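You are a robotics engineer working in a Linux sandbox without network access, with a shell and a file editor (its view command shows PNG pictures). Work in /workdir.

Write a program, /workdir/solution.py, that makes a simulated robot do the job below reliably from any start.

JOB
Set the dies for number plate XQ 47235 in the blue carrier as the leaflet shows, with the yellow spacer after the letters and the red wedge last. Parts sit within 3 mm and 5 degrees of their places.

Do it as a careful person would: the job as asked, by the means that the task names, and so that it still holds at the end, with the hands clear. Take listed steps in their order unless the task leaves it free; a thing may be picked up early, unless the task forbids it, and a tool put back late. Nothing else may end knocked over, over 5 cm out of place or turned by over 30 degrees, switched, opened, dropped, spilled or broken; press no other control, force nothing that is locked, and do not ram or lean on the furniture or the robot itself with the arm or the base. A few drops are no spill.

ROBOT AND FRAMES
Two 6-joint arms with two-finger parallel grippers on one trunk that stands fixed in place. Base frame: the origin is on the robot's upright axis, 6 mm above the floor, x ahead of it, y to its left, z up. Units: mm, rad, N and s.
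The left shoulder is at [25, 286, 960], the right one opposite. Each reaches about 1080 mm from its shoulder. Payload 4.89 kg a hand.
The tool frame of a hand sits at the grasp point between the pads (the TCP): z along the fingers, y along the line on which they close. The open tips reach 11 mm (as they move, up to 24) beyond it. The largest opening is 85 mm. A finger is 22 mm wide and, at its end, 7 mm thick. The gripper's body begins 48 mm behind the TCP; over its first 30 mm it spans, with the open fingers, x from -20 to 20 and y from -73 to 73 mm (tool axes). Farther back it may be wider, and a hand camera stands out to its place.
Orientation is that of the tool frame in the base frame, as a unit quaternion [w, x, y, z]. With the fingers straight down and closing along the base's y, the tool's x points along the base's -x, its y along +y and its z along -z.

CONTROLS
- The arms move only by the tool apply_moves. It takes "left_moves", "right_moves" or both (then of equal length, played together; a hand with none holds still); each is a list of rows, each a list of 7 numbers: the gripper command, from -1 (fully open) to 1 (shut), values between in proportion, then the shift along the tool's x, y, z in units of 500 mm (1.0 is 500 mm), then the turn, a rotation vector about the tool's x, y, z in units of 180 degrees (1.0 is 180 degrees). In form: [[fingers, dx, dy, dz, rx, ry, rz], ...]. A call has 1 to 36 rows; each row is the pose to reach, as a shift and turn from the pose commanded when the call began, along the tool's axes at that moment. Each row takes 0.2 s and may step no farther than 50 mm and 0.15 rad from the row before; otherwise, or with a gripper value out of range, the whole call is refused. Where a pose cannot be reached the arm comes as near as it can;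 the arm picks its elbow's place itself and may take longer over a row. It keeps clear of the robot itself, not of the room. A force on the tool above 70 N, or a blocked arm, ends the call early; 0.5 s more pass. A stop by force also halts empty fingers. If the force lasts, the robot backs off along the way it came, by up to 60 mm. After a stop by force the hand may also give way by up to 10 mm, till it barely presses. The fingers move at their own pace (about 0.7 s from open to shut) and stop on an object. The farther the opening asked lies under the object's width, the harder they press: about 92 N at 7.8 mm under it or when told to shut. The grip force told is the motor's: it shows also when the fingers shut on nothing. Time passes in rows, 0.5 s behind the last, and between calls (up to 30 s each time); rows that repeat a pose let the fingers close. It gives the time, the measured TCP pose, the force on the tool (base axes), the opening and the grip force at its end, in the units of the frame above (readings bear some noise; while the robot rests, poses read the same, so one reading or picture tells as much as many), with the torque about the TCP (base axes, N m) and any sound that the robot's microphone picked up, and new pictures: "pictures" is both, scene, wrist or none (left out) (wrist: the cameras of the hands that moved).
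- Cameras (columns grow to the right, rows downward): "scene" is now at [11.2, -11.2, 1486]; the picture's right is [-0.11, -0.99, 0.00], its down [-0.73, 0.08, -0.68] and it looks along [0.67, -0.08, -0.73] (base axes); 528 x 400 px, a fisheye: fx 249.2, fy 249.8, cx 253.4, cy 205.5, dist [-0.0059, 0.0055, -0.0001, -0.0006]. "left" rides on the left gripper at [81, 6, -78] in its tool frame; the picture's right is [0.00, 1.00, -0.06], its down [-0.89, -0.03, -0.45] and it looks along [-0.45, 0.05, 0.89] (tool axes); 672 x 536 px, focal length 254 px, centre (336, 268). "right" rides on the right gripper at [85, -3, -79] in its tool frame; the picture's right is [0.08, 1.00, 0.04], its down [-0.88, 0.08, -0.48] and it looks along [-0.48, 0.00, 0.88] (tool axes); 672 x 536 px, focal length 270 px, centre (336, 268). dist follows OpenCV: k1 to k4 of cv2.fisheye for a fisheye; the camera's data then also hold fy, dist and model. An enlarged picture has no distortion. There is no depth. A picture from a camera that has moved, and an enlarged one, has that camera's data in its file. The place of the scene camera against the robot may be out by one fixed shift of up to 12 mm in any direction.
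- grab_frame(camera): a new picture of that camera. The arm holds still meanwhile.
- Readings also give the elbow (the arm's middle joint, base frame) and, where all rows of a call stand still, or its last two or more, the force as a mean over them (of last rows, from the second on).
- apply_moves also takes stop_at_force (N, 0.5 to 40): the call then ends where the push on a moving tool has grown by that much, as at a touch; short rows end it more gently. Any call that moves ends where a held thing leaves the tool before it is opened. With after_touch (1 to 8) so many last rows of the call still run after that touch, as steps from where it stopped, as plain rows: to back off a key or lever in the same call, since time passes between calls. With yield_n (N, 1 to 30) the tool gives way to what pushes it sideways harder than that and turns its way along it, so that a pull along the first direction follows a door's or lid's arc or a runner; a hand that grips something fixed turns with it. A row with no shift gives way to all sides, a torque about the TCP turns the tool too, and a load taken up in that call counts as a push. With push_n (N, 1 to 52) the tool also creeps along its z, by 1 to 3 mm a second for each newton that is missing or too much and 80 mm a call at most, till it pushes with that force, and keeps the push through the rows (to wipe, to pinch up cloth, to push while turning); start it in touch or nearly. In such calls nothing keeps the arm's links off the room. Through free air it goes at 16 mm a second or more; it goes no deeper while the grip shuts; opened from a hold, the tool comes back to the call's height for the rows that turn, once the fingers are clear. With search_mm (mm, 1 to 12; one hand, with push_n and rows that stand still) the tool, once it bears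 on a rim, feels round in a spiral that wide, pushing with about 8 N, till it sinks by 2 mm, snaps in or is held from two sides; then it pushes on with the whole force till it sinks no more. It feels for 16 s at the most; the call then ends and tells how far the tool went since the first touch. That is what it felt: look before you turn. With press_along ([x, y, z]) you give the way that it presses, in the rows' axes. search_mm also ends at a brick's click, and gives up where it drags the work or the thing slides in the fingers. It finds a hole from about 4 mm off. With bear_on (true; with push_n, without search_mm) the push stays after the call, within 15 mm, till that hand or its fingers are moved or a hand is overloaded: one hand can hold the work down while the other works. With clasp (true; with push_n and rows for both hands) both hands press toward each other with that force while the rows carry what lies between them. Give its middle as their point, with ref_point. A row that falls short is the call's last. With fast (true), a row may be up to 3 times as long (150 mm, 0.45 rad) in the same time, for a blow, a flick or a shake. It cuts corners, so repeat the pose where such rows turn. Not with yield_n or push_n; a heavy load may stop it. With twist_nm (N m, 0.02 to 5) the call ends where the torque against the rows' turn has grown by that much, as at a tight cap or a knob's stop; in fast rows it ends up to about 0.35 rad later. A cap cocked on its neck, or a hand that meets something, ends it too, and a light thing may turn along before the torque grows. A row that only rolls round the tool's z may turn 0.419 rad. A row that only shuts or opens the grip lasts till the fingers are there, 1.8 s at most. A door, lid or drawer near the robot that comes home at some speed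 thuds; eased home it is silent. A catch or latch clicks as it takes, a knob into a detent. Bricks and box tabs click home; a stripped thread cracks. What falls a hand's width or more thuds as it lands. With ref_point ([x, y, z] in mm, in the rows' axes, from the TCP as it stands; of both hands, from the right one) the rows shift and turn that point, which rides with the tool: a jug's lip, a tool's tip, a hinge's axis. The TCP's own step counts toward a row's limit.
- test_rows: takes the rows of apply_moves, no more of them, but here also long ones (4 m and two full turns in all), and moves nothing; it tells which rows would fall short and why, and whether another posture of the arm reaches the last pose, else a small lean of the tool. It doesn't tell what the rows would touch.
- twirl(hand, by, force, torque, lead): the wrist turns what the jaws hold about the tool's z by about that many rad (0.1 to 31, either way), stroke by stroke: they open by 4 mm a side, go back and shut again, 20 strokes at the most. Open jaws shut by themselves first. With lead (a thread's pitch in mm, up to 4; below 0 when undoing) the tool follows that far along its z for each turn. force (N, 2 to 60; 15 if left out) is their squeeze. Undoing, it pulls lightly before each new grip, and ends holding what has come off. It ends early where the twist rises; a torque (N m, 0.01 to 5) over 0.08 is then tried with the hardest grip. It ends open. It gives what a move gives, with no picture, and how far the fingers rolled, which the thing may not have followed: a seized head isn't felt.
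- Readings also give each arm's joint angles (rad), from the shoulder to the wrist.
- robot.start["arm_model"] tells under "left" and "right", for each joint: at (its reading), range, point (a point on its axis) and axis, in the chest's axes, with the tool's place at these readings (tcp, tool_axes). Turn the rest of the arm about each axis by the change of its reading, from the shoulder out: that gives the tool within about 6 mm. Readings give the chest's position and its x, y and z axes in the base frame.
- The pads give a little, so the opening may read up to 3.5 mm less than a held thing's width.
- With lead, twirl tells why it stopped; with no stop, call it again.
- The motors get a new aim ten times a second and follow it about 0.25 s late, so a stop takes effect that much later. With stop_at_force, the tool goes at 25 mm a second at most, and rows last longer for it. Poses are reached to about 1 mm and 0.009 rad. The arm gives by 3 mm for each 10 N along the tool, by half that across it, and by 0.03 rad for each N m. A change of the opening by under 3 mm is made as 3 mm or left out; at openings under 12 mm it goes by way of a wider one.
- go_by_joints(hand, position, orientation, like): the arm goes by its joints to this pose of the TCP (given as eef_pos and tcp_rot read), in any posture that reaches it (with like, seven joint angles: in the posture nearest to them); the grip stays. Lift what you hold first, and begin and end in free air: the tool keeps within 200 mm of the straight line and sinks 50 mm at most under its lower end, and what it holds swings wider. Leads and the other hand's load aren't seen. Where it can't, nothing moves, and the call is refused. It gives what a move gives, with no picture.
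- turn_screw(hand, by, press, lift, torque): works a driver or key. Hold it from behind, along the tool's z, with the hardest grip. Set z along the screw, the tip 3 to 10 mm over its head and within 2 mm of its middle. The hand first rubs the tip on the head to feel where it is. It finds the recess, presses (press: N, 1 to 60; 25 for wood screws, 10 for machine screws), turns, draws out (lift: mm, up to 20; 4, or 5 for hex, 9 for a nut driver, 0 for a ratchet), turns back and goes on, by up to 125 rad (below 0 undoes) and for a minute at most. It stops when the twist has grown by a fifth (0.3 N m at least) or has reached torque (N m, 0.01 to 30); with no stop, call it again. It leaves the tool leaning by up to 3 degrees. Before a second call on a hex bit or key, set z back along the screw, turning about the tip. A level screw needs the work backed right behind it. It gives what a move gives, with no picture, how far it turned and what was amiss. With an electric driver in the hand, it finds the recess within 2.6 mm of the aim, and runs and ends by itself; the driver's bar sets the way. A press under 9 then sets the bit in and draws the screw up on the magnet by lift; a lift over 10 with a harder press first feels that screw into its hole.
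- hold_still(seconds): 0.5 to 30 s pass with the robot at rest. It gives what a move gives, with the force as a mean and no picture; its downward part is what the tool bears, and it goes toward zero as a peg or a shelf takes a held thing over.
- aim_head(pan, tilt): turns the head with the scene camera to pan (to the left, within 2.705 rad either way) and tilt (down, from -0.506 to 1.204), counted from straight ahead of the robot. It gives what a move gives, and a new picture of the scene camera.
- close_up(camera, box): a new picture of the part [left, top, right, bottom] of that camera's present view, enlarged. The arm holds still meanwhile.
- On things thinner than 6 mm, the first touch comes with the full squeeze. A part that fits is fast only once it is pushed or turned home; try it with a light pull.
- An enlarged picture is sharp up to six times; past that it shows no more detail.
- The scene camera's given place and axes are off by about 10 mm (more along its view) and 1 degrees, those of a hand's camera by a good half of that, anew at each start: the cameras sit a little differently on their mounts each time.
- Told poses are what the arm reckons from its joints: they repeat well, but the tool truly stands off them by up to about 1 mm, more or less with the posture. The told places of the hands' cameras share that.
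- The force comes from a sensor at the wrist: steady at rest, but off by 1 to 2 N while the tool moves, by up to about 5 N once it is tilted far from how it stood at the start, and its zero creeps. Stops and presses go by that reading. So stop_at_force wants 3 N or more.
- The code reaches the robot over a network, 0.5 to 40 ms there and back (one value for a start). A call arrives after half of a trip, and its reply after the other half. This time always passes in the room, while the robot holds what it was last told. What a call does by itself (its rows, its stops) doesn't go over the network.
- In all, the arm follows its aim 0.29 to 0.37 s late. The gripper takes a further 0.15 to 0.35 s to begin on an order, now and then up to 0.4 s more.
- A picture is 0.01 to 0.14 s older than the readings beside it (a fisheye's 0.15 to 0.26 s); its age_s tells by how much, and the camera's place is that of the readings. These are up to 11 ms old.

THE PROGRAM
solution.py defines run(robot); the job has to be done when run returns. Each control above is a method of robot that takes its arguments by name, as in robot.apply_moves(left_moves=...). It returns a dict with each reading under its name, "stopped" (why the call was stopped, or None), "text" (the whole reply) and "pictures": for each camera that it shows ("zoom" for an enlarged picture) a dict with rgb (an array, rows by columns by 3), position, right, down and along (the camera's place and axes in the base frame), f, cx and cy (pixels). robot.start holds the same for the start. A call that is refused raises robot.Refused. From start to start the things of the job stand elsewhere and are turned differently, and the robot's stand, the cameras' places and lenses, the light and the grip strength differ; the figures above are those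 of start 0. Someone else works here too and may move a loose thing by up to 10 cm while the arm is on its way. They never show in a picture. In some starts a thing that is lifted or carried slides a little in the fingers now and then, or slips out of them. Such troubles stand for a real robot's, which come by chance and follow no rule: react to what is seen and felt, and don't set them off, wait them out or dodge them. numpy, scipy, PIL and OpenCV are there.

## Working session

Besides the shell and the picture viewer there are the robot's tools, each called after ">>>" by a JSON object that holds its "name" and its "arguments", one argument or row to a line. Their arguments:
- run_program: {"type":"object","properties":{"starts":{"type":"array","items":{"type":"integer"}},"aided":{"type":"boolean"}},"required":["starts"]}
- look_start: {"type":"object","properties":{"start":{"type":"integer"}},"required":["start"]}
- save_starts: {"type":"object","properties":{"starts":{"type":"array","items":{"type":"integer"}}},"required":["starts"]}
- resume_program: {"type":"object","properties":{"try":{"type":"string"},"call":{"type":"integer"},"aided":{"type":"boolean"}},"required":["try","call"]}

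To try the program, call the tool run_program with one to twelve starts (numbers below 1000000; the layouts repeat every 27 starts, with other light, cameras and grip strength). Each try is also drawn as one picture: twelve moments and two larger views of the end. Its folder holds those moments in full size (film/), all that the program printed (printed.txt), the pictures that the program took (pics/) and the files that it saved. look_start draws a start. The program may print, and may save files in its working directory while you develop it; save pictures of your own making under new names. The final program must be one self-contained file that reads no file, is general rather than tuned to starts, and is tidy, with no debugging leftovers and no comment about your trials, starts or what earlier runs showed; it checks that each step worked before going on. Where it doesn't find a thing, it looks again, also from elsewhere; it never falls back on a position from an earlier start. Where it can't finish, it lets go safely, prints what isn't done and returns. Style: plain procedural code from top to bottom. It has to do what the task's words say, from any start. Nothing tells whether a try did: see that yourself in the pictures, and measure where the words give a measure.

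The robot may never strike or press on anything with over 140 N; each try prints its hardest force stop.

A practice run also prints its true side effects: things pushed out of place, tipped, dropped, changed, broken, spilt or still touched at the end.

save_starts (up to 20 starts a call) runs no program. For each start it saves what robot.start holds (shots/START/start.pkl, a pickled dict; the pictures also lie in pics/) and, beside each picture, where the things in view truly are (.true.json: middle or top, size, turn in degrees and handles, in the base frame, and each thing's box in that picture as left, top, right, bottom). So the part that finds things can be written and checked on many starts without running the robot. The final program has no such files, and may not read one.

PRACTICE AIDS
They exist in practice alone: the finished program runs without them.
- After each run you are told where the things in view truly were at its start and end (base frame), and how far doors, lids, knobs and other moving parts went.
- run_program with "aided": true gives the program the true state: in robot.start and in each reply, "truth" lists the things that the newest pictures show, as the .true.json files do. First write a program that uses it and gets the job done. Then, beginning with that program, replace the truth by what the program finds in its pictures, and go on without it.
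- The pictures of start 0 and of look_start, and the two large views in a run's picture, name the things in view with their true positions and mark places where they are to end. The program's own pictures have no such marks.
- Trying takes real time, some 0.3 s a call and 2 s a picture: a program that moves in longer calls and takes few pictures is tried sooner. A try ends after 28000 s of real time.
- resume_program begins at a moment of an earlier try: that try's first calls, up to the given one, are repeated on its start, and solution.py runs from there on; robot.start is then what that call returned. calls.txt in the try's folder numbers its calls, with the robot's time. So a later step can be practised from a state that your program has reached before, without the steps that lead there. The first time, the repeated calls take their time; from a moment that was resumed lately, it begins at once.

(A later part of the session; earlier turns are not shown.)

View /workdir/runs/002_start0/film.png

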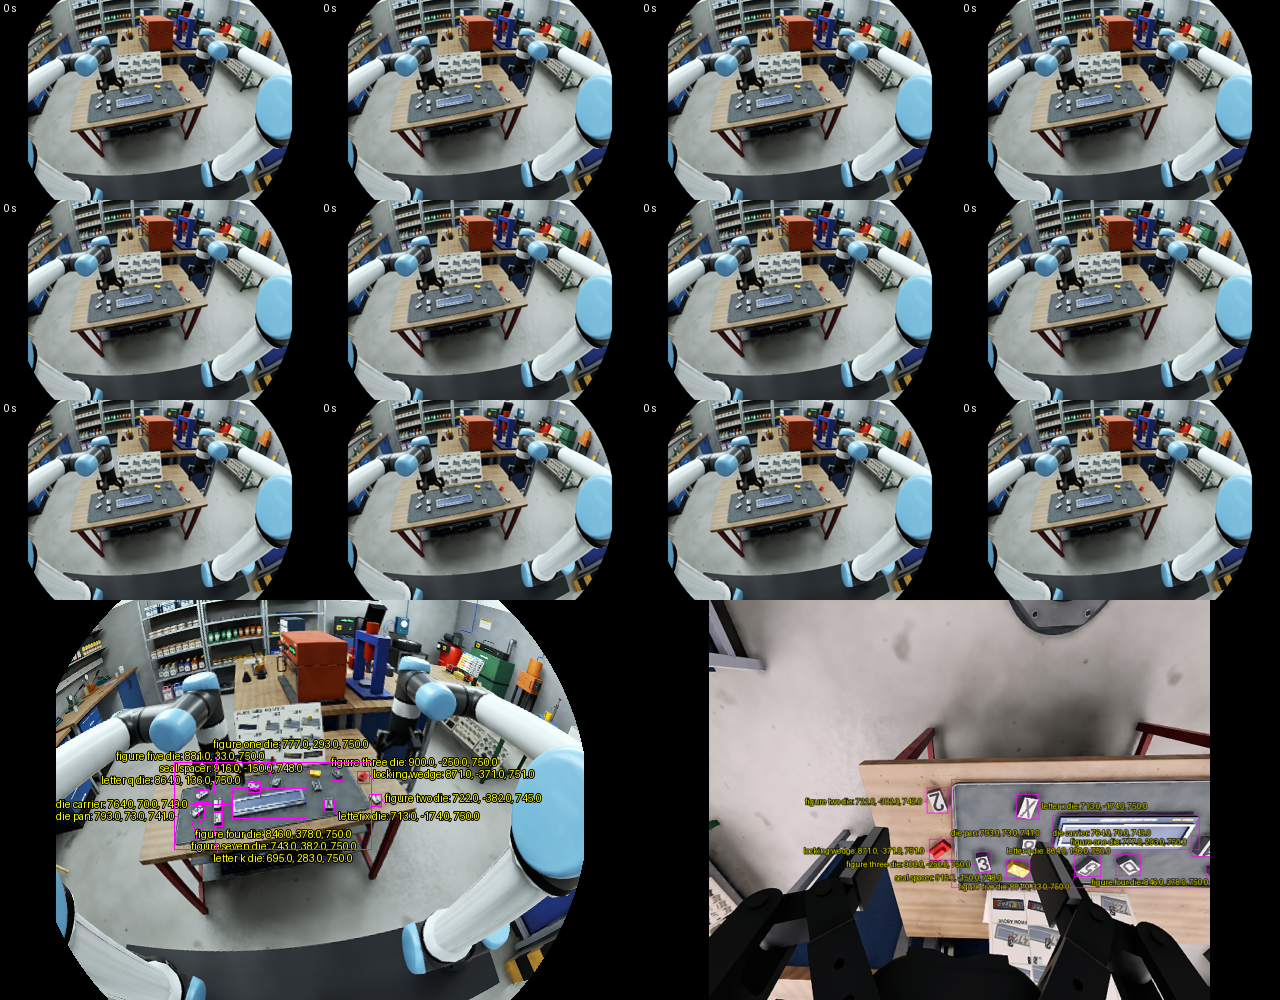

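View /workdir/runs/002_start0/pics/001_zoom.png

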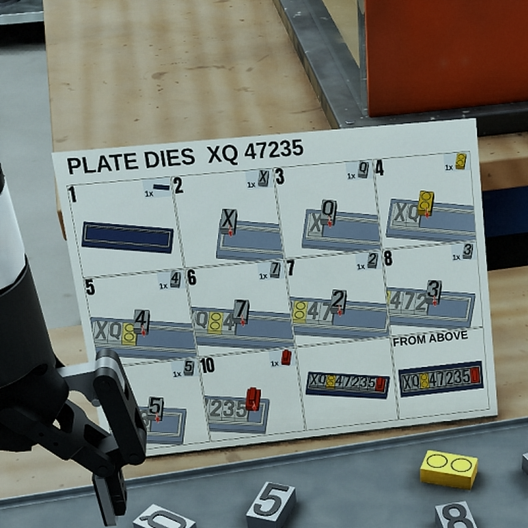

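View /workdir/runs/002_start0/pics/006_zoom.png

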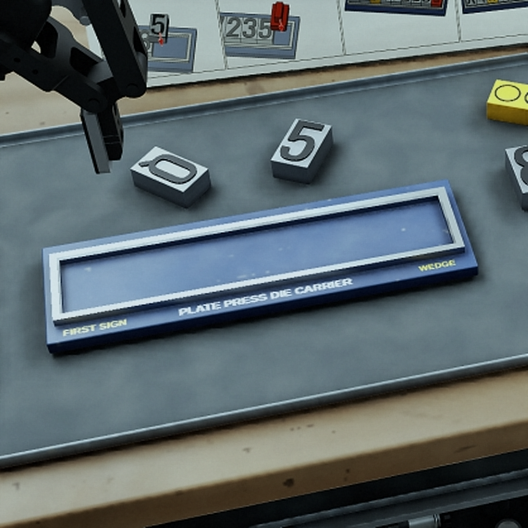

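View /workdir/runs/002_start0/pics/007_zoom.png

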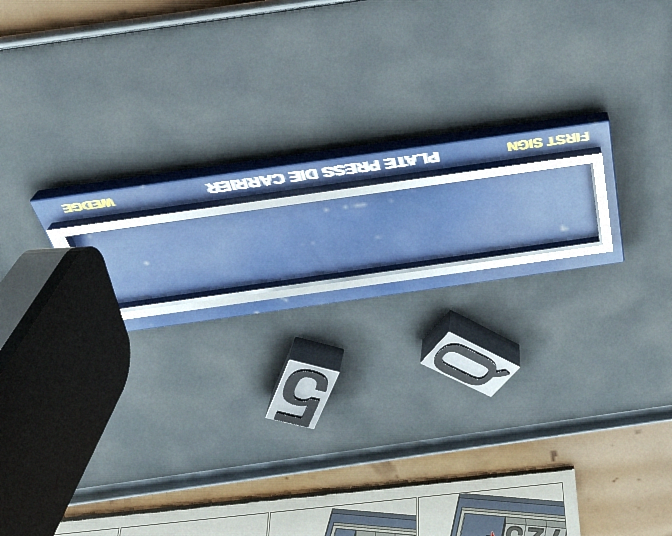

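```bash
cd /workdir; cat > survey.py <<'EOF'
import json,glob,pickle,numpy as np
from PIL import Image
ims=[]
for s in range(20):
    T={}
    for c in ('scene','left','right'):
        for t in json.load(open(f'shots/{s}/pics/000_{c}.true.json'))['things']: T[t['name']]=t
    st=pickle.load(open(f'shots/{s}/start.pkl','rb'))
    print('--',s, st['left_eef_pos'], st['right_eef_pos'], st['head pan, tilt'], [round(st['pictures'][c]['f']) for c in ('scene','left','right')])
    for n,t in T.items(): print('   ',n,t['centre'],t['size'],t['yaw'],t['tilt'],t['foot_top_z'])
    ims.append(st['pictures']['scene']['rgb'])
for k in range(0,20,6):
    g=ims[k:k+6]
    while len(g)<6: g.append(g[0]*0)
    Image.fromarray(np.vstack([np.hstack(g[:3]),np.hstack(g[3:])])).save(f'pics/scenes{k}.png')
EOF
python3 survey.py
```

```text
-- 0 [538.3, 156.8, 1060.7] [568.5, -329.1, 1077.1] [-0.115, 0.824] [249, 254, 270]
    letter x die [713.0, -174.0, 750.0] [31.0, 53.0, 21.0] -95.0 0 [739.0, 760.0]
    letter q die [864.0, 136.0, 750.0] [31.0, 53.0, 21.0] 142.0 0 [739.0, 760.0]
    seal spacer [916.0, -150.0, 748.0] [31.0, 53.0, 18.0] 158.0 0 [739.0, 757.0]
    figure four die [846.0, 378.0, 750.0] [31.0, 53.0, 21.0] -141.0 0 [739.0, 760.0]
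    figure seven die [743.0, 382.0, 750.0] [31.0, 53.0, 21.0] 44.0 0 [739.0, 760.0]
    figure two die [722.0, -382.0, 745.0] [31.0, 53.0, 21.0] -68.0 0 [734.0, 755.0]
    figure three die [900.0, -250.0, 750.0] [31.0, 53.0, 21.0] 111.0 0 [739.0, 760.0]
    figure five die [881.0, 33.0, 750.0] [31.0, 53.0, 21.0] -114.0 0 [739.0, 760.0]
    locking wedge [871.0, -371.0, 751.0] [31.0, 53.0, 34.0] -131.0 0 [734.0, 768.0]
    letter k die [695.0, 283.0, 750.0] [31.0, 53.0, 21.0] -83.0 0 [739.0, 760.0]
    die carrier [764.0, 70.0, 749.0] [309.0, 98.0, 20.0] -83.0 0 [739.0, 759.0]
    figure one die [777.0, 293.0, 750.0] [31.0, 53.0, 21.0] -83.0 0 [739.0, 760.0]
    die pan [793.0, 73.0, 741.0] [821.0, 332.0, 13.0] -83.0 0 [734.0, 747.0]
-- 1 [645.7, 34.3, 982.6] [580.2, -375.4, 1077.8] [-0.22, 0.709] [239, 241, 250]
    letter x die [794.0, -22.0, 747.0] [31.0, 53.0, 21.0] -2.0 0 [736.0, 757.0]
    letter q die [901.0, 136.0, 747.0] [31.0, 53.0, 21.0] -56.0 0 [736.0, 757.0]
    seal spacer [1005.0, 30.0, 745.0] [31.0, 53.0, 18.0] 163.0 0 [736.0, 754.0]
    figure four die [755.0, -475.0, 747.0] [31.0, 53.0, 21.0] 30.0 0 [736.0, 757.0]
    figure seven die [972.0, -414.0, 747.0] [31.0, 53.0, 21.0] -112.0 0 [736.0, 757.0]
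    figure two die [876.0, -505.0, 747.0] [31.0, 53.0, 21.0] 75.0 0 [736.0, 757.0]
    figure three die [948.0, -272.0, 747.0] [31.0, 53.0, 21.0] 11.0 0 [736.0, 757.0]
    figure five die [1029.0, 120.0, 747.0] [31.0, 53.0, 21.0] 10.0 0 [736.0, 757.0]
    locking wedge [914.0, -607.0, 749.0] [31.0, 53.0, 34.0] -91.0 0 [732.0, 766.0]
    letter k die [854.0, 68.0, 747.0] [31.0, 53.0, 21.0] -96.0 0 [736.0, 757.0]
    figure one die [937.0, 59.0, 747.0] [31.0, 53.0, 21.0] -96.0 0 [736.0, 757.0]
    die carrier [875.0, -153.0, 746.0] [308.0, 98.0, 20.0] -96.0 0 [736.0, 756.0]
    die pan [905.0, -156.0, 738.0] [812.0, 334.0, 12.0] -96.0 0 [732.0, 744.0]
-- 2 [546.9, 124.2, 1072.2] [616.7, -298.5, 1079.4] [0.038, 0.92] [260, 282, 239]
    letter x die [781.0, -335.0, 750.0] [31.0, 53.0, 21.0] -47.0 0 [740.0, 760.0]
    letter q die [909.0, -2.0, 750.0] [31.0, 53.0, 21.0] -43.0 0 [740.0, 760.0]
    seal spacer [851.0, -346.0, 748.0] [31.0, 53.0, 18.0] 94.0 0 [740.0, 757.0]
    figure four die [811.0, 282.0, 750.0] [31.0, 53.0, 21.0] 109.0 0 [740.0, 760.0]
    figure seven die [881.0, 350.0, 745.0] [31.0, 53.0, 21.0] 179.0 0 [735.0, 756.0]
    figure two die [814.0, -511.0, 745.0] [31.0, 53.0, 21.0] -98.0 0 [735.0, 756.0]
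    figure three die [896.0, -129.0, 750.0] [31.0, 53.0, 21.0] -11.0 0 [740.0, 760.0]
    figure five die [948.0, 161.0, 750.0] [31.0, 53.0, 21.0] -53.0 0 [740.0, 760.0]
    locking wedge [908.0, -191.0, 756.0] [31.0, 53.0, 34.0] -78.0 0 [740.0, 773.0]
    letter k die [776.0, 130.0, 750.0] [31.0, 53.0, 21.0] -91.0 0 [740.0, 760.0]
    figure eight die [844.0, -294.0, 750.0] [31.0, 53.0, 21.0] -91.0 0 [740.0, 760.0]
    die carrier [812.0, -82.0, 749.0] [308.0, 98.0, 20.0] -91.0 0 [740.0, 759.0]
    figure one die [855.0, 128.0, 750.0] [31.0, 53.0, 21.0] -91.0 0 [740.0, 760.0]
-- 3 [688.5, 414.0, 988.9] [570.2, -170.9, 1082.6] [0.168, 0.719] [236, 256, 244]
    letter x die [948.0, 297.0, 748.0] [32.0, 55.0, 22.0] 24.0 0 [737.0, 758.0]
    letter q die [1031.0, -46.0, 748.0] [32.0, 55.0, 22.0] 175.0 0 [737.0, 758.0]
    seal spacer [903.0, -132.0, 746.0] [32.0, 55.0, 19.0] -57.0 0 [737.0, 755.0]
    figure four die [800.0, -67.0, 748.0] [32.0, 55.0, 22.0] 152.0 0 [737.0, 758.0]
    figure seven die [832.0, -169.0, 748.0] [32.0, 55.0, 22.0] 173.0 0 [737.0, 758.0]
    figure two die [941.0, 509.0, 748.0] [32.0, 55.0, 22.0] -84.0 0 [737.0, 758.0]
    figure three die [827.0, 498.0, 748.0] [32.0, 55.0, 22.0] -9.0 0 [737.0, 758.0]
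    figure five die [746.0, 590.0, 743.0] [32.0, 55.0, 22.0] 106.0 0 [732.0, 754.0]
    locking wedge [994.0, 41.0, 754.0] [32.0, 55.0, 35.0] -58.0 0 [737.0, 772.0]
    letter k die [795.0, 374.0, 748.0] [32.0, 55.0, 22.0] -83.0 0 [737.0, 758.0]
    figure one die [873.0, 384.0, 748.0] [32.0, 55.0, 22.0] -83.0 0 [737.0, 758.0]
    die carrier [864.0, 158.0, 747.0] [321.0, 102.0, 21.0] -83.0 0 [737.0, 757.0]
    die pan [891.0, 161.0, 738.0] [832.0, 314.0, 12.0] -83.0 0 [732.0, 744.0]
-- 4 [538.7, 484.2, 1036.4] [557.1, -59.9, 1036.9] [0.129, 0.794] [236, 236, 294]
    letter x die [686.0, -84.0, 750.0] [31.0, 53.0, 21.0] -76.0 0 [739.0, 760.0]
    letter q die [919.0, 356.0, 750.0] [31.0, 53.0, 21.0] -71.0 0 [739.0, 760.0]
    seal spacer [718.0, 406.0, 748.0] [31.0, 53.0, 18.0] 12.0 0 [739.0, 757.0]
    figure four die [805.0, -277.0, 750.0] [31.0, 53.0, 21.0] 105.0 0 [739.0, 760.0]
    figure seven die [885.0, -49.0, 750.0] [31.0, 53.0, 21.0] -53.0 0 [739.0, 760.0]
    figure two die [910.0, -140.0, 750.0] [31.0, 53.0, 21.0] -120.0 0 [739.0, 760.0]
    figure three die [886.0, 407.0, 750.0] [31.0, 53.0, 21.0] 99.0 0 [739.0, 760.0]
    figure five die [890.0, -297.0, 750.0] [31.0, 53.0, 21.0] 28.0 0 [739.0, 760.0]
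    locking wedge [795.0, 399.0, 757.0] [31.0, 53.0, 34.0] -4.0 0 [739.0, 774.0]
    die carrier [794.0, 64.0, 749.0] [311.0, 99.0, 20.0] -93.0 0 [739.0, 759.0]
    figure eight die [819.0, -158.0, 750.0] [31.0, 53.0, 21.0] -93.0 0 [739.0, 760.0]
    letter k die [765.0, 286.0, 750.0] [31.0, 53.0, 21.0] -93.0 0 [739.0, 760.0]
    die pan [822.0, 62.0, 741.0] [821.0, 323.0, 12.0] -93.0 0 [735.0, 747.0]
-- 5 [675.6, 204.0, 1042.7] [663.3, -325.6, 990.6] [-0.22, 0.452] [245, 268, 296]
    letter x die [918.0, -429.0, 746.0] [31.0, 52.0, 20.0] 57.0 0 [735.0, 756.0]
    letter q die [741.0, 353.0, 750.0] [31.0, 52.0, 20.0] 55.0 0 [740.0, 760.0]
    seal spacer [919.0, -169.0, 749.0] [31.0, 52.0, 18.0] 127.0 0 [740.0, 758.0]
    figure four die [917.0, 137.0, 750.0] [31.0, 52.0, 20.0] -108.0 0 [740.0, 760.0]
    figure seven die [727.0, -233.0, 750.0] [31.0, 52.0, 20.0] 145.0 0 [740.0, 760.0]
    figure two die [819.0, 314.0, 750.0] [31.0, 52.0, 20.0] 94.0 0 [740.0, 760.0]
    figure three die [927.0, 348.0, 750.0] [31.0, 52.0, 20.0] -113.0 0 [740.0, 760.0]
    figure five die [923.0, -3.0, 750.0] [31.0, 52.0, 20.0] -66.0 0 [740.0, 760.0]
    locking wedge [914.0, -339.0, 757.0] [31.0, 52.0, 33.0] -79.0 0 [740.0, 773.0]
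    letter k die [747.0, 218.0, 750.0] [31.0, 52.0, 20.0] -86.0 0 [740.0, 760.0]
    figure eight die [860.0, -208.0, 750.0] [31.0, 52.0, 20.0] -86.0 0 [740.0, 760.0]
    figure one die [831.0, 224.0, 750.0] [31.0, 52.0, 20.0] -86.0 0 [740.0, 760.0]
    die carrier [806.0, 5.0, 750.0] [304.0, 97.0, 19.0] -86.0 0 [740.0, 760.0]
    die pan [836.0, 7.0, 742.0] [809.0, 335.0, 12.0] -86.0 0 [735.0, 748.0]
-- 6 [535.5, 163.7, 1086.8] [571.6, -252.7, 1038.1] [-0.019, 0.712] [225, 288, 286]
    letter x die [836.0, -335.0, 748.0] [32.0, 54.0, 21.0] 46.0 0 [737.0, 758.0]
    letter q die [967.0, -323.0, 748.0] [32.0, 54.0, 21.0] -82.0 0 [737.0, 758.0]
    seal spacer [852.0, 293.0, 746.0] [32.0, 54.0, 18.0] -139.0 0 [737.0, 755.0]
    figure four die [786.0, -432.0, 743.0] [32.0, 54.0, 21.0] -71.0 0 [732.0, 754.0]
    figure seven die [1002.0, -238.0, 748.0] [32.0, 54.0, 21.0] 45.0 0 [737.0, 758.0]
    figure two die [941.0, 314.0, 748.0] [32.0, 54.0, 21.0] 80.0 0 [737.0, 758.0]
    figure three die [760.0, -46.0, 748.0] [32.0, 54.0, 21.0] 101.0 0 [737.0, 758.0]
    figure five die [958.0, 183.0, 748.0] [32.0, 54.0, 21.0] -24.0 0 [737.0, 758.0]
    locking wedge [772.0, 255.0, 754.0] [32.0, 54.0, 35.0] -95.0 0 [737.0, 772.0]
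    figure eight die [896.0, -217.0, 748.0] [32.0, 54.0, 21.0] -89.0 0 [737.0, 758.0]
    letter k die [812.0, 202.0, 748.0] [32.0, 54.0, 21.0] -89.0 0 [737.0, 758.0]
-- 7 [598.2, 315.7, 1041.0] [516.1, -218.6, 1080.4] [-0.148, 0.899] [241, 257, 240]
    letter x die [664.0, 373.0, 758.0] [33.0, 55.0, 22.0] -80.0 0 [747.0, 769.0]
    letter q die [755.0, 438.0, 758.0] [33.0, 55.0, 22.0] 125.0 0 [747.0, 769.0]
    seal spacer [713.0, -220.0, 757.0] [33.0, 55.0, 19.0] -46.0 0 [747.0, 766.0]
    figure four die [892.0, 274.0, 758.0] [33.0, 55.0, 22.0] 4.0 0 [747.0, 769.0]
    figure seven die [897.0, 67.0, 758.0] [33.0, 55.0, 22.0] 69.0 0 [747.0, 769.0]
    figure two die [712.0, -375.0, 753.0] [33.0, 55.0, 22.0] 91.0 0 [742.0, 764.0]
    figure three die [812.0, 398.0, 758.0] [33.0, 55.0, 22.0] 4.0 0 [747.0, 769.0]
    figure five die [871.0, -52.0, 758.0] [33.0, 55.0, 22.0] -163.0 0 [747.0, 769.0]
    locking wedge [967.0, -381.0, 760.0] [33.0, 55.0, 36.0] -32.0 0 [742.0, 778.0]
    letter k die [702.0, 315.0, 758.0] [33.0, 55.0, 22.0] -85.0 0 [747.0, 769.0]
    figure one die [786.0, 322.0, 758.0] [33.0, 55.0, 22.0] -85.0 0 [747.0, 769.0]
    die carrier [765.0, 100.0, 758.0] [324.0, 103.0, 21.0] -85.0 0 [747.0, 768.0]
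    die pan [795.0, 102.0, 749.0] [819.0, 334.0, 12.0] -85.0 0 [742.0, 755.0]
-- 8 [672.8, 323.9, 1018.8] [519.7, -211.0, 1058.8] [-0.016, 0.742] [260, 279, 295]
    letter x die [920.0, -349.0, 764.0] [31.0, 52.0, 21.0] 156.0 0 [753.0, 774.0]
    letter q die [910.0, 316.0, 764.0] [31.0, 52.0, 21.0] -170.0 0 [753.0, 774.0]
    seal spacer [695.0, 286.0, 762.0] [31.0, 52.0, 18.0] -155.0 0 [753.0, 771.0]
    figure four die [788.0, 280.0, 764.0] [31.0, 52.0, 21.0] 63.0 0 [753.0, 774.0]
    figure seven die [868.0, -317.0, 764.0] [31.0, 52.0, 21.0] -115.0 0 [753.0, 774.0]
    figure two die [812.0, -366.0, 764.0] [31.0, 52.0, 21.0] -160.0 0 [753.0, 774.0]
    figure three die [959.0, 425.0, 759.0] [31.0, 52.0, 21.0] 156.0 0 [749.0, 769.0]
    figure five die [733.0, -300.0, 764.0] [31.0, 52.0, 21.0] -92.0 0 [753.0, 774.0]
    locking wedge [908.0, -54.0, 770.0] [31.0, 52.0, 34.0] -4.0 0 [753.0, 787.0]
    letter k die [739.0, 180.0, 764.0] [31.0, 52.0, 21.0] -87.0 0 [753.0, 774.0]
    figure one die [817.0, 184.0, 764.0] [31.0, 52.0, 21.0] -87.0 0 [753.0, 774.0]
    figure eight die [840.0, -253.0, 764.0] [31.0, 52.0, 21.0] -87.0 0 [753.0, 774.0]
    die carrier [791.0, -37.0, 763.0] [307.0, 97.0, 20.0] -87.0 0 [753.0, 773.0]
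-- 9 [581.4, 299.1, 1074.4] [550.5, -105.1, 1074.2] [-0.021, 0.829] [245, 295, 271]
    letter x die [1012.0, -5.0, 747.0] [32.0, 54.0, 21.0] -171.0 0 [737.0, 758.0]
    letter q die [976.0, 321.0, 747.0] [32.0, 54.0, 21.0] -73.0 0 [737.0, 758.0]
    seal spacer [740.0, 444.0, 746.0] [32.0, 54.0, 18.0] 103.0 0 [737.0, 755.0]
    figure four die [1000.0, -109.0, 747.0] [32.0, 54.0, 21.0] -85.0 0 [737.0, 758.0]
    figure seven die [933.0, 452.0, 747.0] [32.0, 54.0, 21.0] 62.0 0 [737.0, 758.0]
    figure two die [840.0, -223.0, 747.0] [32.0, 54.0, 21.0] 103.0 0 [737.0, 758.0]
    figure three die [792.0, 39.0, 747.0] [32.0, 54.0, 21.0] -167.0 0 [737.0, 758.0]
    figure five die [778.0, 144.0, 747.0] [32.0, 54.0, 21.0] -148.0 0 [737.0, 758.0]
    locking wedge [803.0, -176.0, 754.0] [32.0, 54.0, 35.0] 131.0 0 [737.0, 771.0]
    letter k die [808.0, 325.0, 747.0] [32.0, 54.0, 21.0] -84.0 0 [737.0, 758.0]
-- 10 [573.3, 320.6, 1074.0] [678.2, -189.1, 997.8] [0.14, 0.731] [233, 271, 256]
    letter x die [757.0, -199.0, 758.0] [31.0, 53.0, 21.0] -173.0 0 [747.0, 768.0]
    letter q die [760.0, 579.0, 753.0] [31.0, 53.0, 21.0] -158.0 0 [743.0, 764.0]
    seal spacer [890.0, 430.0, 756.0] [31.0, 53.0, 18.0] 141.0 0 [747.0, 765.0]
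    figure four die [783.0, 444.0, 758.0] [31.0, 53.0, 21.0] -99.0 0 [747.0, 768.0]
    figure seven die [924.0, 134.0, 758.0] [31.0, 53.0, 21.0] 109.0 0 [747.0, 768.0]
    figure two die [946.0, -28.0, 758.0] [31.0, 53.0, 21.0] -92.0 0 [747.0, 768.0]
    figure three die [736.0, 14.0, 758.0] [31.0, 53.0, 21.0] -142.0 0 [747.0, 768.0]
    figure five die [948.0, -107.0, 758.0] [31.0, 53.0, 21.0] 20.0 0 [747.0, 768.0]
    locking wedge [867.0, 507.0, 765.0] [31.0, 53.0, 34.0] 90.0 0 [747.0, 782.0]
    figure eight die [868.0, -62.0, 758.0] [31.0, 53.0, 21.0] -87.0 0 [747.0, 768.0]
    letter k die [769.0, 355.0, 758.0] [31.0, 53.0, 21.0] -87.0 0 [747.0, 768.0]
    figure one die [849.0, 359.0, 758.0] [31.0, 53.0, 21.0] -87.0 0 [747.0, 768.0]
    die carrier [821.0, 147.0, 757.0] [311.0, 99.0, 20.0] -87.0 0 [747.0, 767.0]
-- 11 [505.4, 242.5, 1090.9] [536.6, -160.8, 1021.7] [0.04, 0.726] [239, 270, 256]
    letter x die [869.0, 275.0, 752.0] [31.0, 52.0, 20.0] -26.0 0 [742.0, 763.0]
    letter q die [721.0, -304.0, 752.0] [31.0, 52.0, 20.0] 165.0 0 [742.0, 763.0]
    seal spacer [883.0, -71.0, 751.0] [31.0, 52.0, 18.0] -87.0 0 [742.0, 760.0]
    figure four die [715.0, -395.0, 748.0] [31.0, 52.0, 20.0] 80.0 0 [737.0, 758.0]
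    figure seven die [757.0, 406.0, 752.0] [31.0, 52.0, 20.0] -99.0 0 [742.0, 763.0]
    figure two die [712.0, -175.0, 752.0] [31.0, 52.0, 20.0] 15.0 0 [742.0, 763.0]
    figure three die [893.0, 176.0, 752.0] [31.0, 52.0, 20.0] 12.0 0 [742.0, 763.0]
    figure five die [895.0, 66.0, 752.0] [31.0, 52.0, 20.0] -60.0 0 [742.0, 763.0]
    locking wedge [929.0, -293.0, 759.0] [31.0, 52.0, 33.0] 32.0 0 [742.0, 776.0]
    figure eight die [824.0, -173.0, 752.0] [31.0, 52.0, 20.0] -87.0 0 [742.0, 763.0]
    letter k die [723.0, 257.0, 752.0] [31.0, 52.0, 20.0] -87.0 0 [742.0, 763.0]
    die carrier [776.0, 42.0, 752.0] [303.0, 96.0, 19.0] -87.0 0 [742.0, 762.0]
    die pan [804.0, 44.0, 744.0] [811.0, 317.0, 13.0] -87.0 0 [737.0, 750.0]
-- 12 [645.9, 269.5, 1047.4] [530.2, -184.1, 1074.1] [-0.143, 0.934] [239, 273, 288]
    letter x die [695.0, -104.0, 760.0] [31.0, 53.0, 21.0] 11.0 0 [750.0, 771.0]
    letter q die [699.0, 311.0, 760.0] [31.0, 53.0, 21.0] 48.0 0 [750.0, 771.0]
    seal spacer [795.0, 384.0, 759.0] [31.0, 53.0, 18.0] -93.0 0 [750.0, 768.0]
    figure four die [768.0, -450.0, 756.0] [31.0, 53.0, 21.0] 30.0 0 [745.0, 766.0]
    figure seven die [902.0, -60.0, 760.0] [31.0, 53.0, 21.0] 92.0 0 [750.0, 771.0]
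    figure two die [838.0, 302.0, 760.0] [31.0, 53.0, 21.0] 69.0 0 [750.0, 771.0]
    figure three die [904.0, 136.0, 760.0] [31.0, 53.0, 21.0] 138.0 0 [750.0, 771.0]
    figure five die [922.0, -297.0, 760.0] [31.0, 53.0, 21.0] 14.0 0 [750.0, 771.0]
    locking wedge [920.0, -202.0, 767.0] [31.0, 53.0, 34.0] 119.0 0 [750.0, 784.0]
    letter k die [736.0, 238.0, 760.0] [31.0, 53.0, 21.0] -86.0 0 [750.0, 771.0]
    figure one die [815.0, 243.0, 760.0] [31.0, 53.0, 21.0] -86.0 0 [750.0, 771.0]
    die carrier [792.0, 19.0, 760.0] [312.0, 99.0, 20.0] -86.0 0 [750.0, 770.0]
    die pan [819.0, 21.0, 751.0] [827.0, 316.0, 12.0] -86.0 0 [745.0, 758.0]
    figure eight die [843.0, -200.0, 760.0] [31.0, 53.0, 21.0] -86.0 0 [750.0, 771.0]
-- 13 [626.6, 155.3, 976.3] [620.8, -347.7, 1051.8] [-0.021, 0.906] [260, 260, 236]
    letter x die [643.0, -350.0, 747.0] [32.0, 55.0, 21.0] -35.0 0 [736.0, 757.0]
    letter q die [671.0, 17.0, 747.0] [32.0, 55.0, 21.0] -75.0 0 [736.0, 757.0]
    seal spacer [910.0, 152.0, 745.0] [32.0, 55.0, 19.0] -62.0 0 [736.0, 755.0]
    figure four die [889.0, -132.0, 747.0] [32.0, 55.0, 21.0] -111.0 0 [736.0, 757.0]
    figure seven die [644.0, -196.0, 747.0] [32.0, 55.0, 21.0] 83.0 0 [736.0, 757.0]
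    figure two die [812.0, 310.0, 747.0] [32.0, 55.0, 21.0] 77.0 0 [736.0, 757.0]
    figure three die [845.0, -192.0, 747.0] [32.0, 55.0, 21.0] -75.0 0 [736.0, 757.0]
    figure five die [732.0, -316.0, 747.0] [32.0, 55.0, 21.0] -107.0 0 [736.0, 757.0]
    locking wedge [908.0, 256.0, 754.0] [32.0, 55.0, 35.0] -63.0 0 [736.0, 771.0]
    letter k die [743.0, 189.0, 747.0] [32.0, 55.0, 21.0] -96.0 0 [736.0, 757.0]
    figure one die [823.0, 181.0, 747.0] [32.0, 55.0, 21.0] -96.0 0 [736.0, 757.0]
    die carrier [763.0, -37.0, 746.0] [320.0, 102.0, 21.0] -96.0 0 [736.0, 756.0]
    die pan [792.0, -40.0, 737.0] [832.0, 325.0, 12.0] -96.0 0 [731.0, 743.0]
    figure eight die [779.0, -262.0, 747.0] [32.0, 55.0, 21.0] -96.0 0 [736.0, 757.0]
-- 14 [589.1, 133.1, 1016.5] [665.0, -267.7, 1051.7] [-0.073, 0.421] [238, 287, 241]
    letter x die [928.0, -369.0, 756.0] [33.0, 56.0, 22.0] -13.0 0 [745.0, 767.0]
    letter q die [700.0, -4.0, 756.0] [33.0, 56.0, 22.0] 163.0 0 [745.0, 767.0]
    seal spacer [764.0, -312.0, 755.0] [33.0, 56.0, 19.0] -94.0 0 [745.0, 764.0]
    figure four die [816.0, -392.0, 756.0] [33.0, 56.0, 22.0] -142.0 0 [745.0, 767.0]
    figure seven die [717.0, 324.0, 756.0] [33.0, 56.0, 22.0] -15.0 0 [745.0, 767.0]
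    figure two die [899.0, 128.0, 756.0] [33.0, 56.0, 22.0] -49.0 0 [745.0, 767.0]
    figure three die [906.0, 207.0, 756.0] [33.0, 56.0, 22.0] -65.0 0 [745.0, 767.0]
    figure five die [909.0, 444.0, 751.0] [33.0, 56.0, 22.0] 129.0 0 [740.0, 762.0]
    locking wedge [933.0, -215.0, 763.0] [33.0, 56.0, 36.0] -115.0 0 [745.0, 781.0]
    letter k die [739.0, 184.0, 756.0] [33.0, 56.0, 22.0] -85.0 0 [745.0, 767.0]
    figure one die [819.0, 191.0, 756.0] [33.0, 56.0, 22.0] -85.0 0 [745.0, 767.0]
    figure eight die [858.0, -251.0, 756.0] [33.0, 56.0, 22.0] -85.0 0 [745.0, 767.0]
    die carrier [801.0, -33.0, 756.0] [326.0, 103.0, 21.0] -85.0 0 [745.0, 766.0]
    die pan [829.0, -31.0, 747.0] [827.0, 318.0, 13.0] -85.0 0 [740.0, 753.0]
-- 15 [672.2, 352.1, 1046.5] [590.5, -158.8, 1040.0] [-0.091, 0.314] [242, 260, 283]
    letter x die [745.0, 90.0, 765.0] [31.0, 52.0, 20.0] 143.0 0 [754.0, 775.0]
    letter q die [952.0, -19.0, 765.0] [31.0, 52.0, 20.0] -130.0 0 [754.0, 775.0]
    seal spacer [922.0, -233.0, 763.0] [31.0, 52.0, 18.0] 63.0 0 [754.0, 772.0]
    figure four die [807.0, 397.0, 765.0] [31.0, 52.0, 20.0] 13.0 0 [754.0, 775.0]
    figure seven die [779.0, -290.0, 765.0] [31.0, 52.0, 20.0] -55.0 0 [754.0, 775.0]
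    figure two die [847.0, -414.0, 760.0] [31.0, 52.0, 20.0] 132.0 0 [750.0, 770.0]
    figure three die [968.0, 250.0, 765.0] [31.0, 52.0, 20.0] -67.0 0 [754.0, 775.0]
    figure five die [793.0, -194.0, 765.0] [31.0, 52.0, 20.0] 32.0 0 [754.0, 775.0]
    locking wedge [959.0, 416.0, 771.0] [31.0, 52.0, 33.0] 135.0 0 [754.0, 788.0]
    letter k die [796.0, 284.0, 765.0] [31.0, 52.0, 20.0] -88.0 0 [754.0, 775.0]
    figure one die [878.0, 286.0, 765.0] [31.0, 52.0, 20.0] -88.0 0 [754.0, 775.0]
    figure eight die [893.0, -163.0, 765.0] [31.0, 52.0, 20.0] -88.0 0 [754.0, 775.0]
    die carrier [847.0, 60.0, 764.0] [304.0, 96.0, 19.0] -88.0 0 [754.0, 774.0]
-- 16 [641.7, 180.0, 988.5] [581.4, -283.6, 995.7] [-0.023, 0.473] [241, 248, 252]
    letter x die [961.0, -236.0, 759.0] [32.0, 54.0, 21.0] -159.0 0 [748.0, 770.0]
    letter q die [837.0, 417.0, 754.0] [32.0, 54.0, 21.0] -42.0 0 [743.0, 765.0]
    seal spacer [779.0, -289.0, 758.0] [32.0, 54.0, 18.0] 127.0 0 [748.0, 767.0]
    figure four die [939.0, -408.0, 759.0] [32.0, 54.0, 21.0] -124.0 0 [748.0, 770.0]
    figure seven die [787.0, -386.0, 759.0] [32.0, 54.0, 21.0] 132.0 0 [748.0, 770.0]
    figure two die [771.0, -435.0, 759.0] [32.0, 54.0, 21.0] 53.0 0 [748.0, 770.0]
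    figure three die [871.0, 304.0, 759.0] [32.0, 54.0, 21.0] 143.0 0 [748.0, 770.0]
    figure five die [926.0, 220.0, 759.0] [32.0, 54.0, 21.0] -95.0 0 [748.0, 770.0]
    locking wedge [954.0, 23.0, 766.0] [32.0, 54.0, 35.0] -128.0 0 [748.0, 783.0]
    letter k die [789.0, 162.0, 759.0] [32.0, 54.0, 21.0] -86.0 0 [748.0, 770.0]
    figure one die [871.0, 168.0, 759.0] [32.0, 54.0, 21.0] -86.0 0 [748.0, 770.0]
    die carrier [848.0, -54.0, 759.0] [316.0, 100.0, 20.0] -86.0 0 [748.0, 769.0]
    figure eight die [902.0, -271.0, 759.0] [32.0, 54.0, 21.0] -86.0 0 [748.0, 770.0]
    die pan [877.0, -52.0, 750.0] [821.0, 331.0, 13.0] -86.0 0 [743.0, 756.0]
-- 17 [515.3, 221.7, 1062.9] [533.5, -171.8, 1060.6] [-0.047, 0.754] [249, 277, 253]
    letter x die [725.0, -45.0, 752.0] [33.0, 55.0, 22.0] 178.0 0 [741.0, 762.0]
    letter q die [903.0, -103.0, 752.0] [33.0, 55.0, 22.0] 132.0 0 [741.0, 762.0]
    seal spacer [933.0, 328.0, 750.0] [33.0, 55.0, 19.0] -82.0 0 [741.0, 760.0]
    figure four die [954.0, 233.0, 752.0] [33.0, 55.0, 22.0] 84.0 0 [741.0, 762.0]
    figure seven die [726.0, 87.0, 752.0] [33.0, 55.0, 22.0] 9.0 0 [741.0, 762.0]
    figure two die [849.0, -374.0, 752.0] [33.0, 55.0, 22.0] 15.0 0 [741.0, 762.0]
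    figure three die [787.0, -289.0, 752.0] [33.0, 55.0, 22.0] -127.0 0 [741.0, 762.0]
    figure five die [698.0, -232.0, 752.0] [33.0, 55.0, 22.0] -116.0 0 [741.0, 762.0]
    locking wedge [916.0, 57.0, 759.0] [33.0, 55.0, 36.0] -60.0 0 [741.0, 776.0]
    letter k die [781.0, 196.0, 752.0] [33.0, 55.0, 22.0] -94.0 0 [741.0, 762.0]
    figure eight die [829.0, -239.0, 752.0] [33.0, 55.0, 22.0] -94.0 0 [741.0, 762.0]
    die carrier [808.0, -22.0, 751.0] [324.0, 103.0, 21.0] -94.0 0 [741.0, 761.0]
-- 18 [543.5, 307.4, 1026.2] [539.3, -154.2, 1073.2] [0.037, 0.688] [248, 281, 252]
    letter x die [829.0, -200.0, 747.0] [32.0, 54.0, 21.0] 57.0 0 [736.0, 758.0]
    letter q die [947.0, -227.0, 747.0] [32.0, 54.0, 21.0] 89.0 0 [736.0, 758.0]
    seal spacer [946.0, -160.0, 746.0] [32.0, 54.0, 18.0] -44.0 0 [736.0, 755.0]
    figure four die [924.0, 183.0, 747.0] [32.0, 54.0, 21.0] -64.0 0 [736.0, 758.0]
    figure seven die [929.0, 330.0, 747.0] [32.0, 54.0, 21.0] -33.0 0 [736.0, 758.0]
    figure two die [931.0, 31.0, 747.0] [32.0, 54.0, 21.0] -176.0 0 [736.0, 758.0]
    figure three die [960.0, 590.0, 742.0] [32.0, 54.0, 21.0] -57.0 0 [732.0, 753.0]
    figure five die [781.0, -269.0, 747.0] [32.0, 54.0, 21.0] -71.0 0 [736.0, 758.0]
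    locking wedge [901.0, 472.0, 754.0] [32.0, 54.0, 35.0] -67.0 0 [736.0, 771.0]
    letter k die [764.0, 316.0, 747.0] [32.0, 54.0, 21.0] -87.0 0 [736.0, 758.0]
    figure one die [849.0, 320.0, 747.0] [32.0, 54.0, 21.0] -87.0 0 [736.0, 758.0]
    die carrier [820.0, 106.0, 747.0] [314.0, 100.0, 20.0] -87.0 0 [736.0, 757.0]
-- 19 [628.2, 360.5, 1079.7] [526.8, -191.6, 1064.3] [-0.143, 0.969] [255, 258, 242]
    letter x die [825.0, 329.0, 764.0] [31.0, 52.0, 21.0] 96.0 0 [754.0, 774.0]
    letter q die [889.0, 15.0, 764.0] [31.0, 52.0, 21.0] 110.0 0 [754.0, 774.0]
    seal spacer [847.0, -248.0, 763.0] [31.0, 52.0, 18.0] 64.0 0 [754.0, 772.0]
    figure four die [655.0, 297.0, 764.0] [31.0, 52.0, 21.0] -157.0 0 [754.0, 774.0]
    figure seven die [889.0, 222.0, 764.0] [31.0, 52.0, 21.0] 159.0 0 [754.0, 774.0]
    figure two die [906.0, -305.0, 764.0] [31.0, 52.0, 21.0] 50.0 0 [754.0, 774.0]
    figure three die [812.0, 476.0, 759.0] [31.0, 52.0, 21.0] 63.0 0 [749.0, 770.0]
    figure five die [745.0, -225.0, 764.0] [31.0, 52.0, 21.0] -164.0 0 [754.0, 774.0]
    locking wedge [913.0, -218.0, 771.0] [31.0, 52.0, 34.0] -121.0 0 [754.0, 787.0]
    letter k die [706.0, 240.0, 764.0] [31.0, 52.0, 21.0] -84.0 0 [754.0, 774.0]
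    figure one die [788.0, 248.0, 764.0] [31.0, 52.0, 21.0] -84.0 0 [754.0, 774.0]
    figure eight die [831.0, -194.0, 764.0] [31.0, 52.0, 21.0] -84.0 0 [754.0, 774.0]
    die carrier [771.0, 23.0, 764.0] [306.0, 97.0, 20.0] -84.0 0 [754.0, 773.0]
```

View /workdir/pics/scenes0.png

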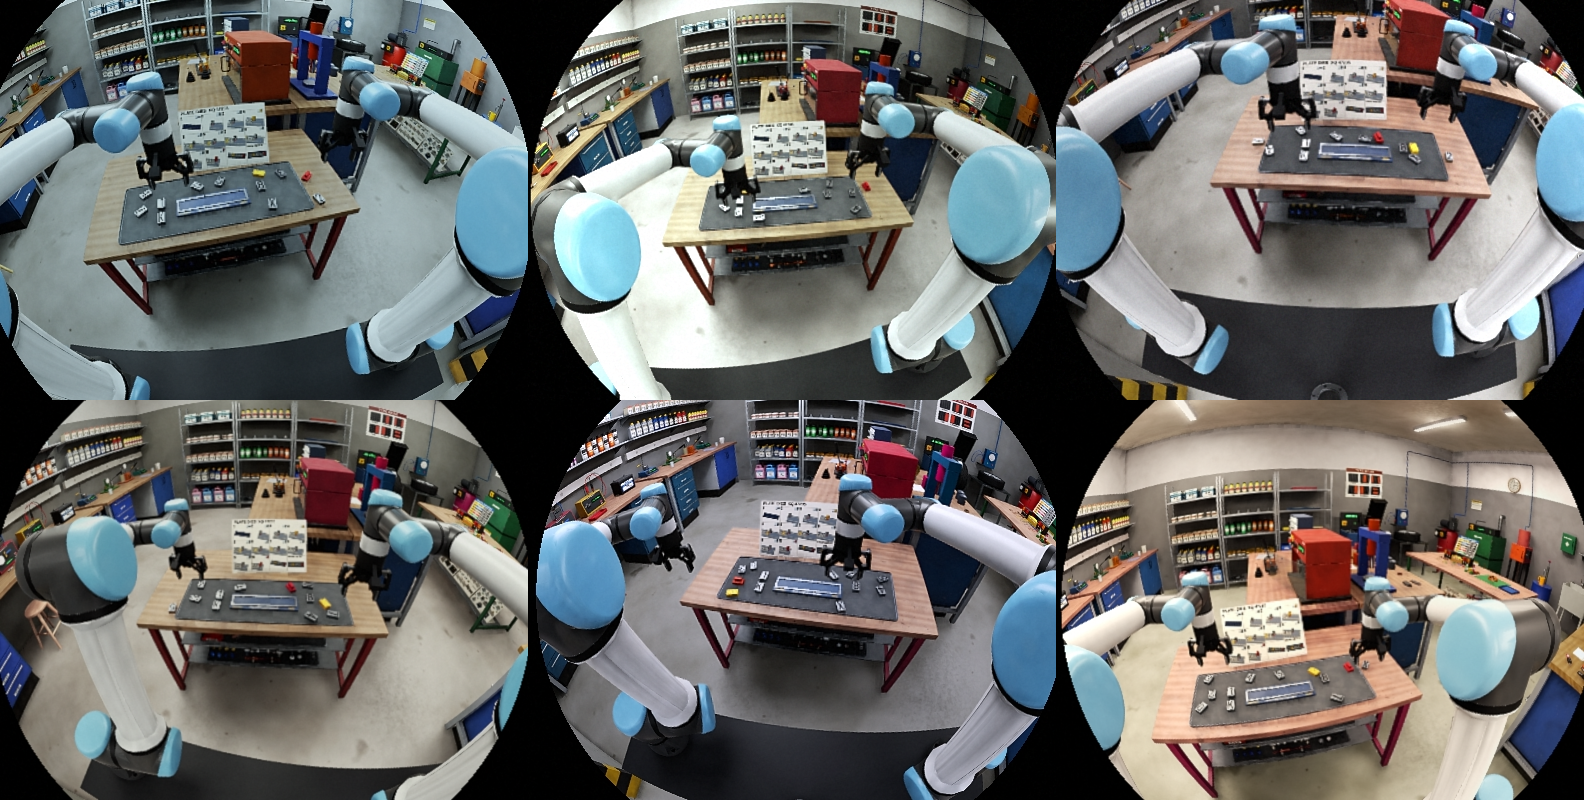

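View /workdir/pics/scenes12.png

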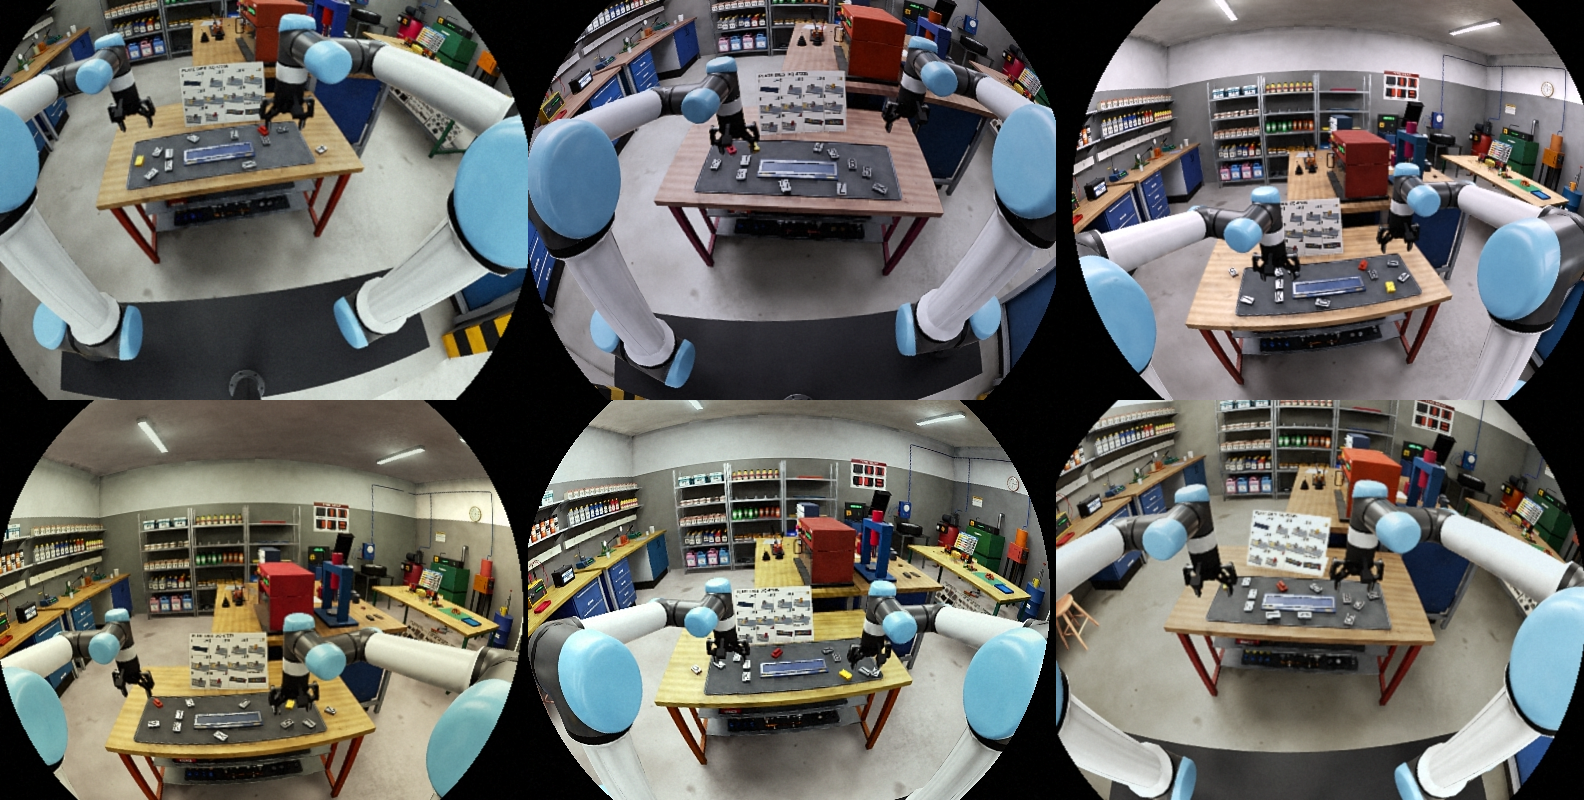

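>>> {"name": "look_start", "arguments": {
  "start": 3
}}

```text
time: 0.0
left_eef_pos: [688.5, 414.0, 988.9]
left_tcp_rot: [0.0, 0.0, 1.0, 0.0]
left_force: [0.0, 0.0, 0.0]
left_moment: [0.0, 0.0, 0.0]
left_gripper_width: 85.1
left_finger_force: 0.1
left_joint angles: [-0.206, 0.346, 0.0, 1.56, 1.906, 1.571, -0.206]
left_elbow: [202.0, 442.1, 1360.2]
right_eef_pos: [570.2, -170.9, 1082.6]
right_tcp_rot: [0.0, 0.0, 1.0, 0.0]
right_force: [0.0, 0.0, 0.0]
right_moment: [0.0, 0.0, 0.0]
right_gripper_width: 85.1
right_finger_force: 0.2
right_joint angles: [0.216, 0.152, 0.0, 1.56, 1.712, 1.571, 0.216]
right_elbow: [121.0, -399.0, 1380.0]
chest position: [0.0, 0.1, 960.0]
chest axes: [[1.0, -0.0004, 0.0], [0.0004, 1.0, 0.0], [0.0, 0.0, 1.0]]
head pan, tilt: [0.168, 0.719]
pictures: runs/003_start3/pics/000_scene.png, runs/003_start3/pics/000_right.png, runs/003_start3/pics/000_left.png
```

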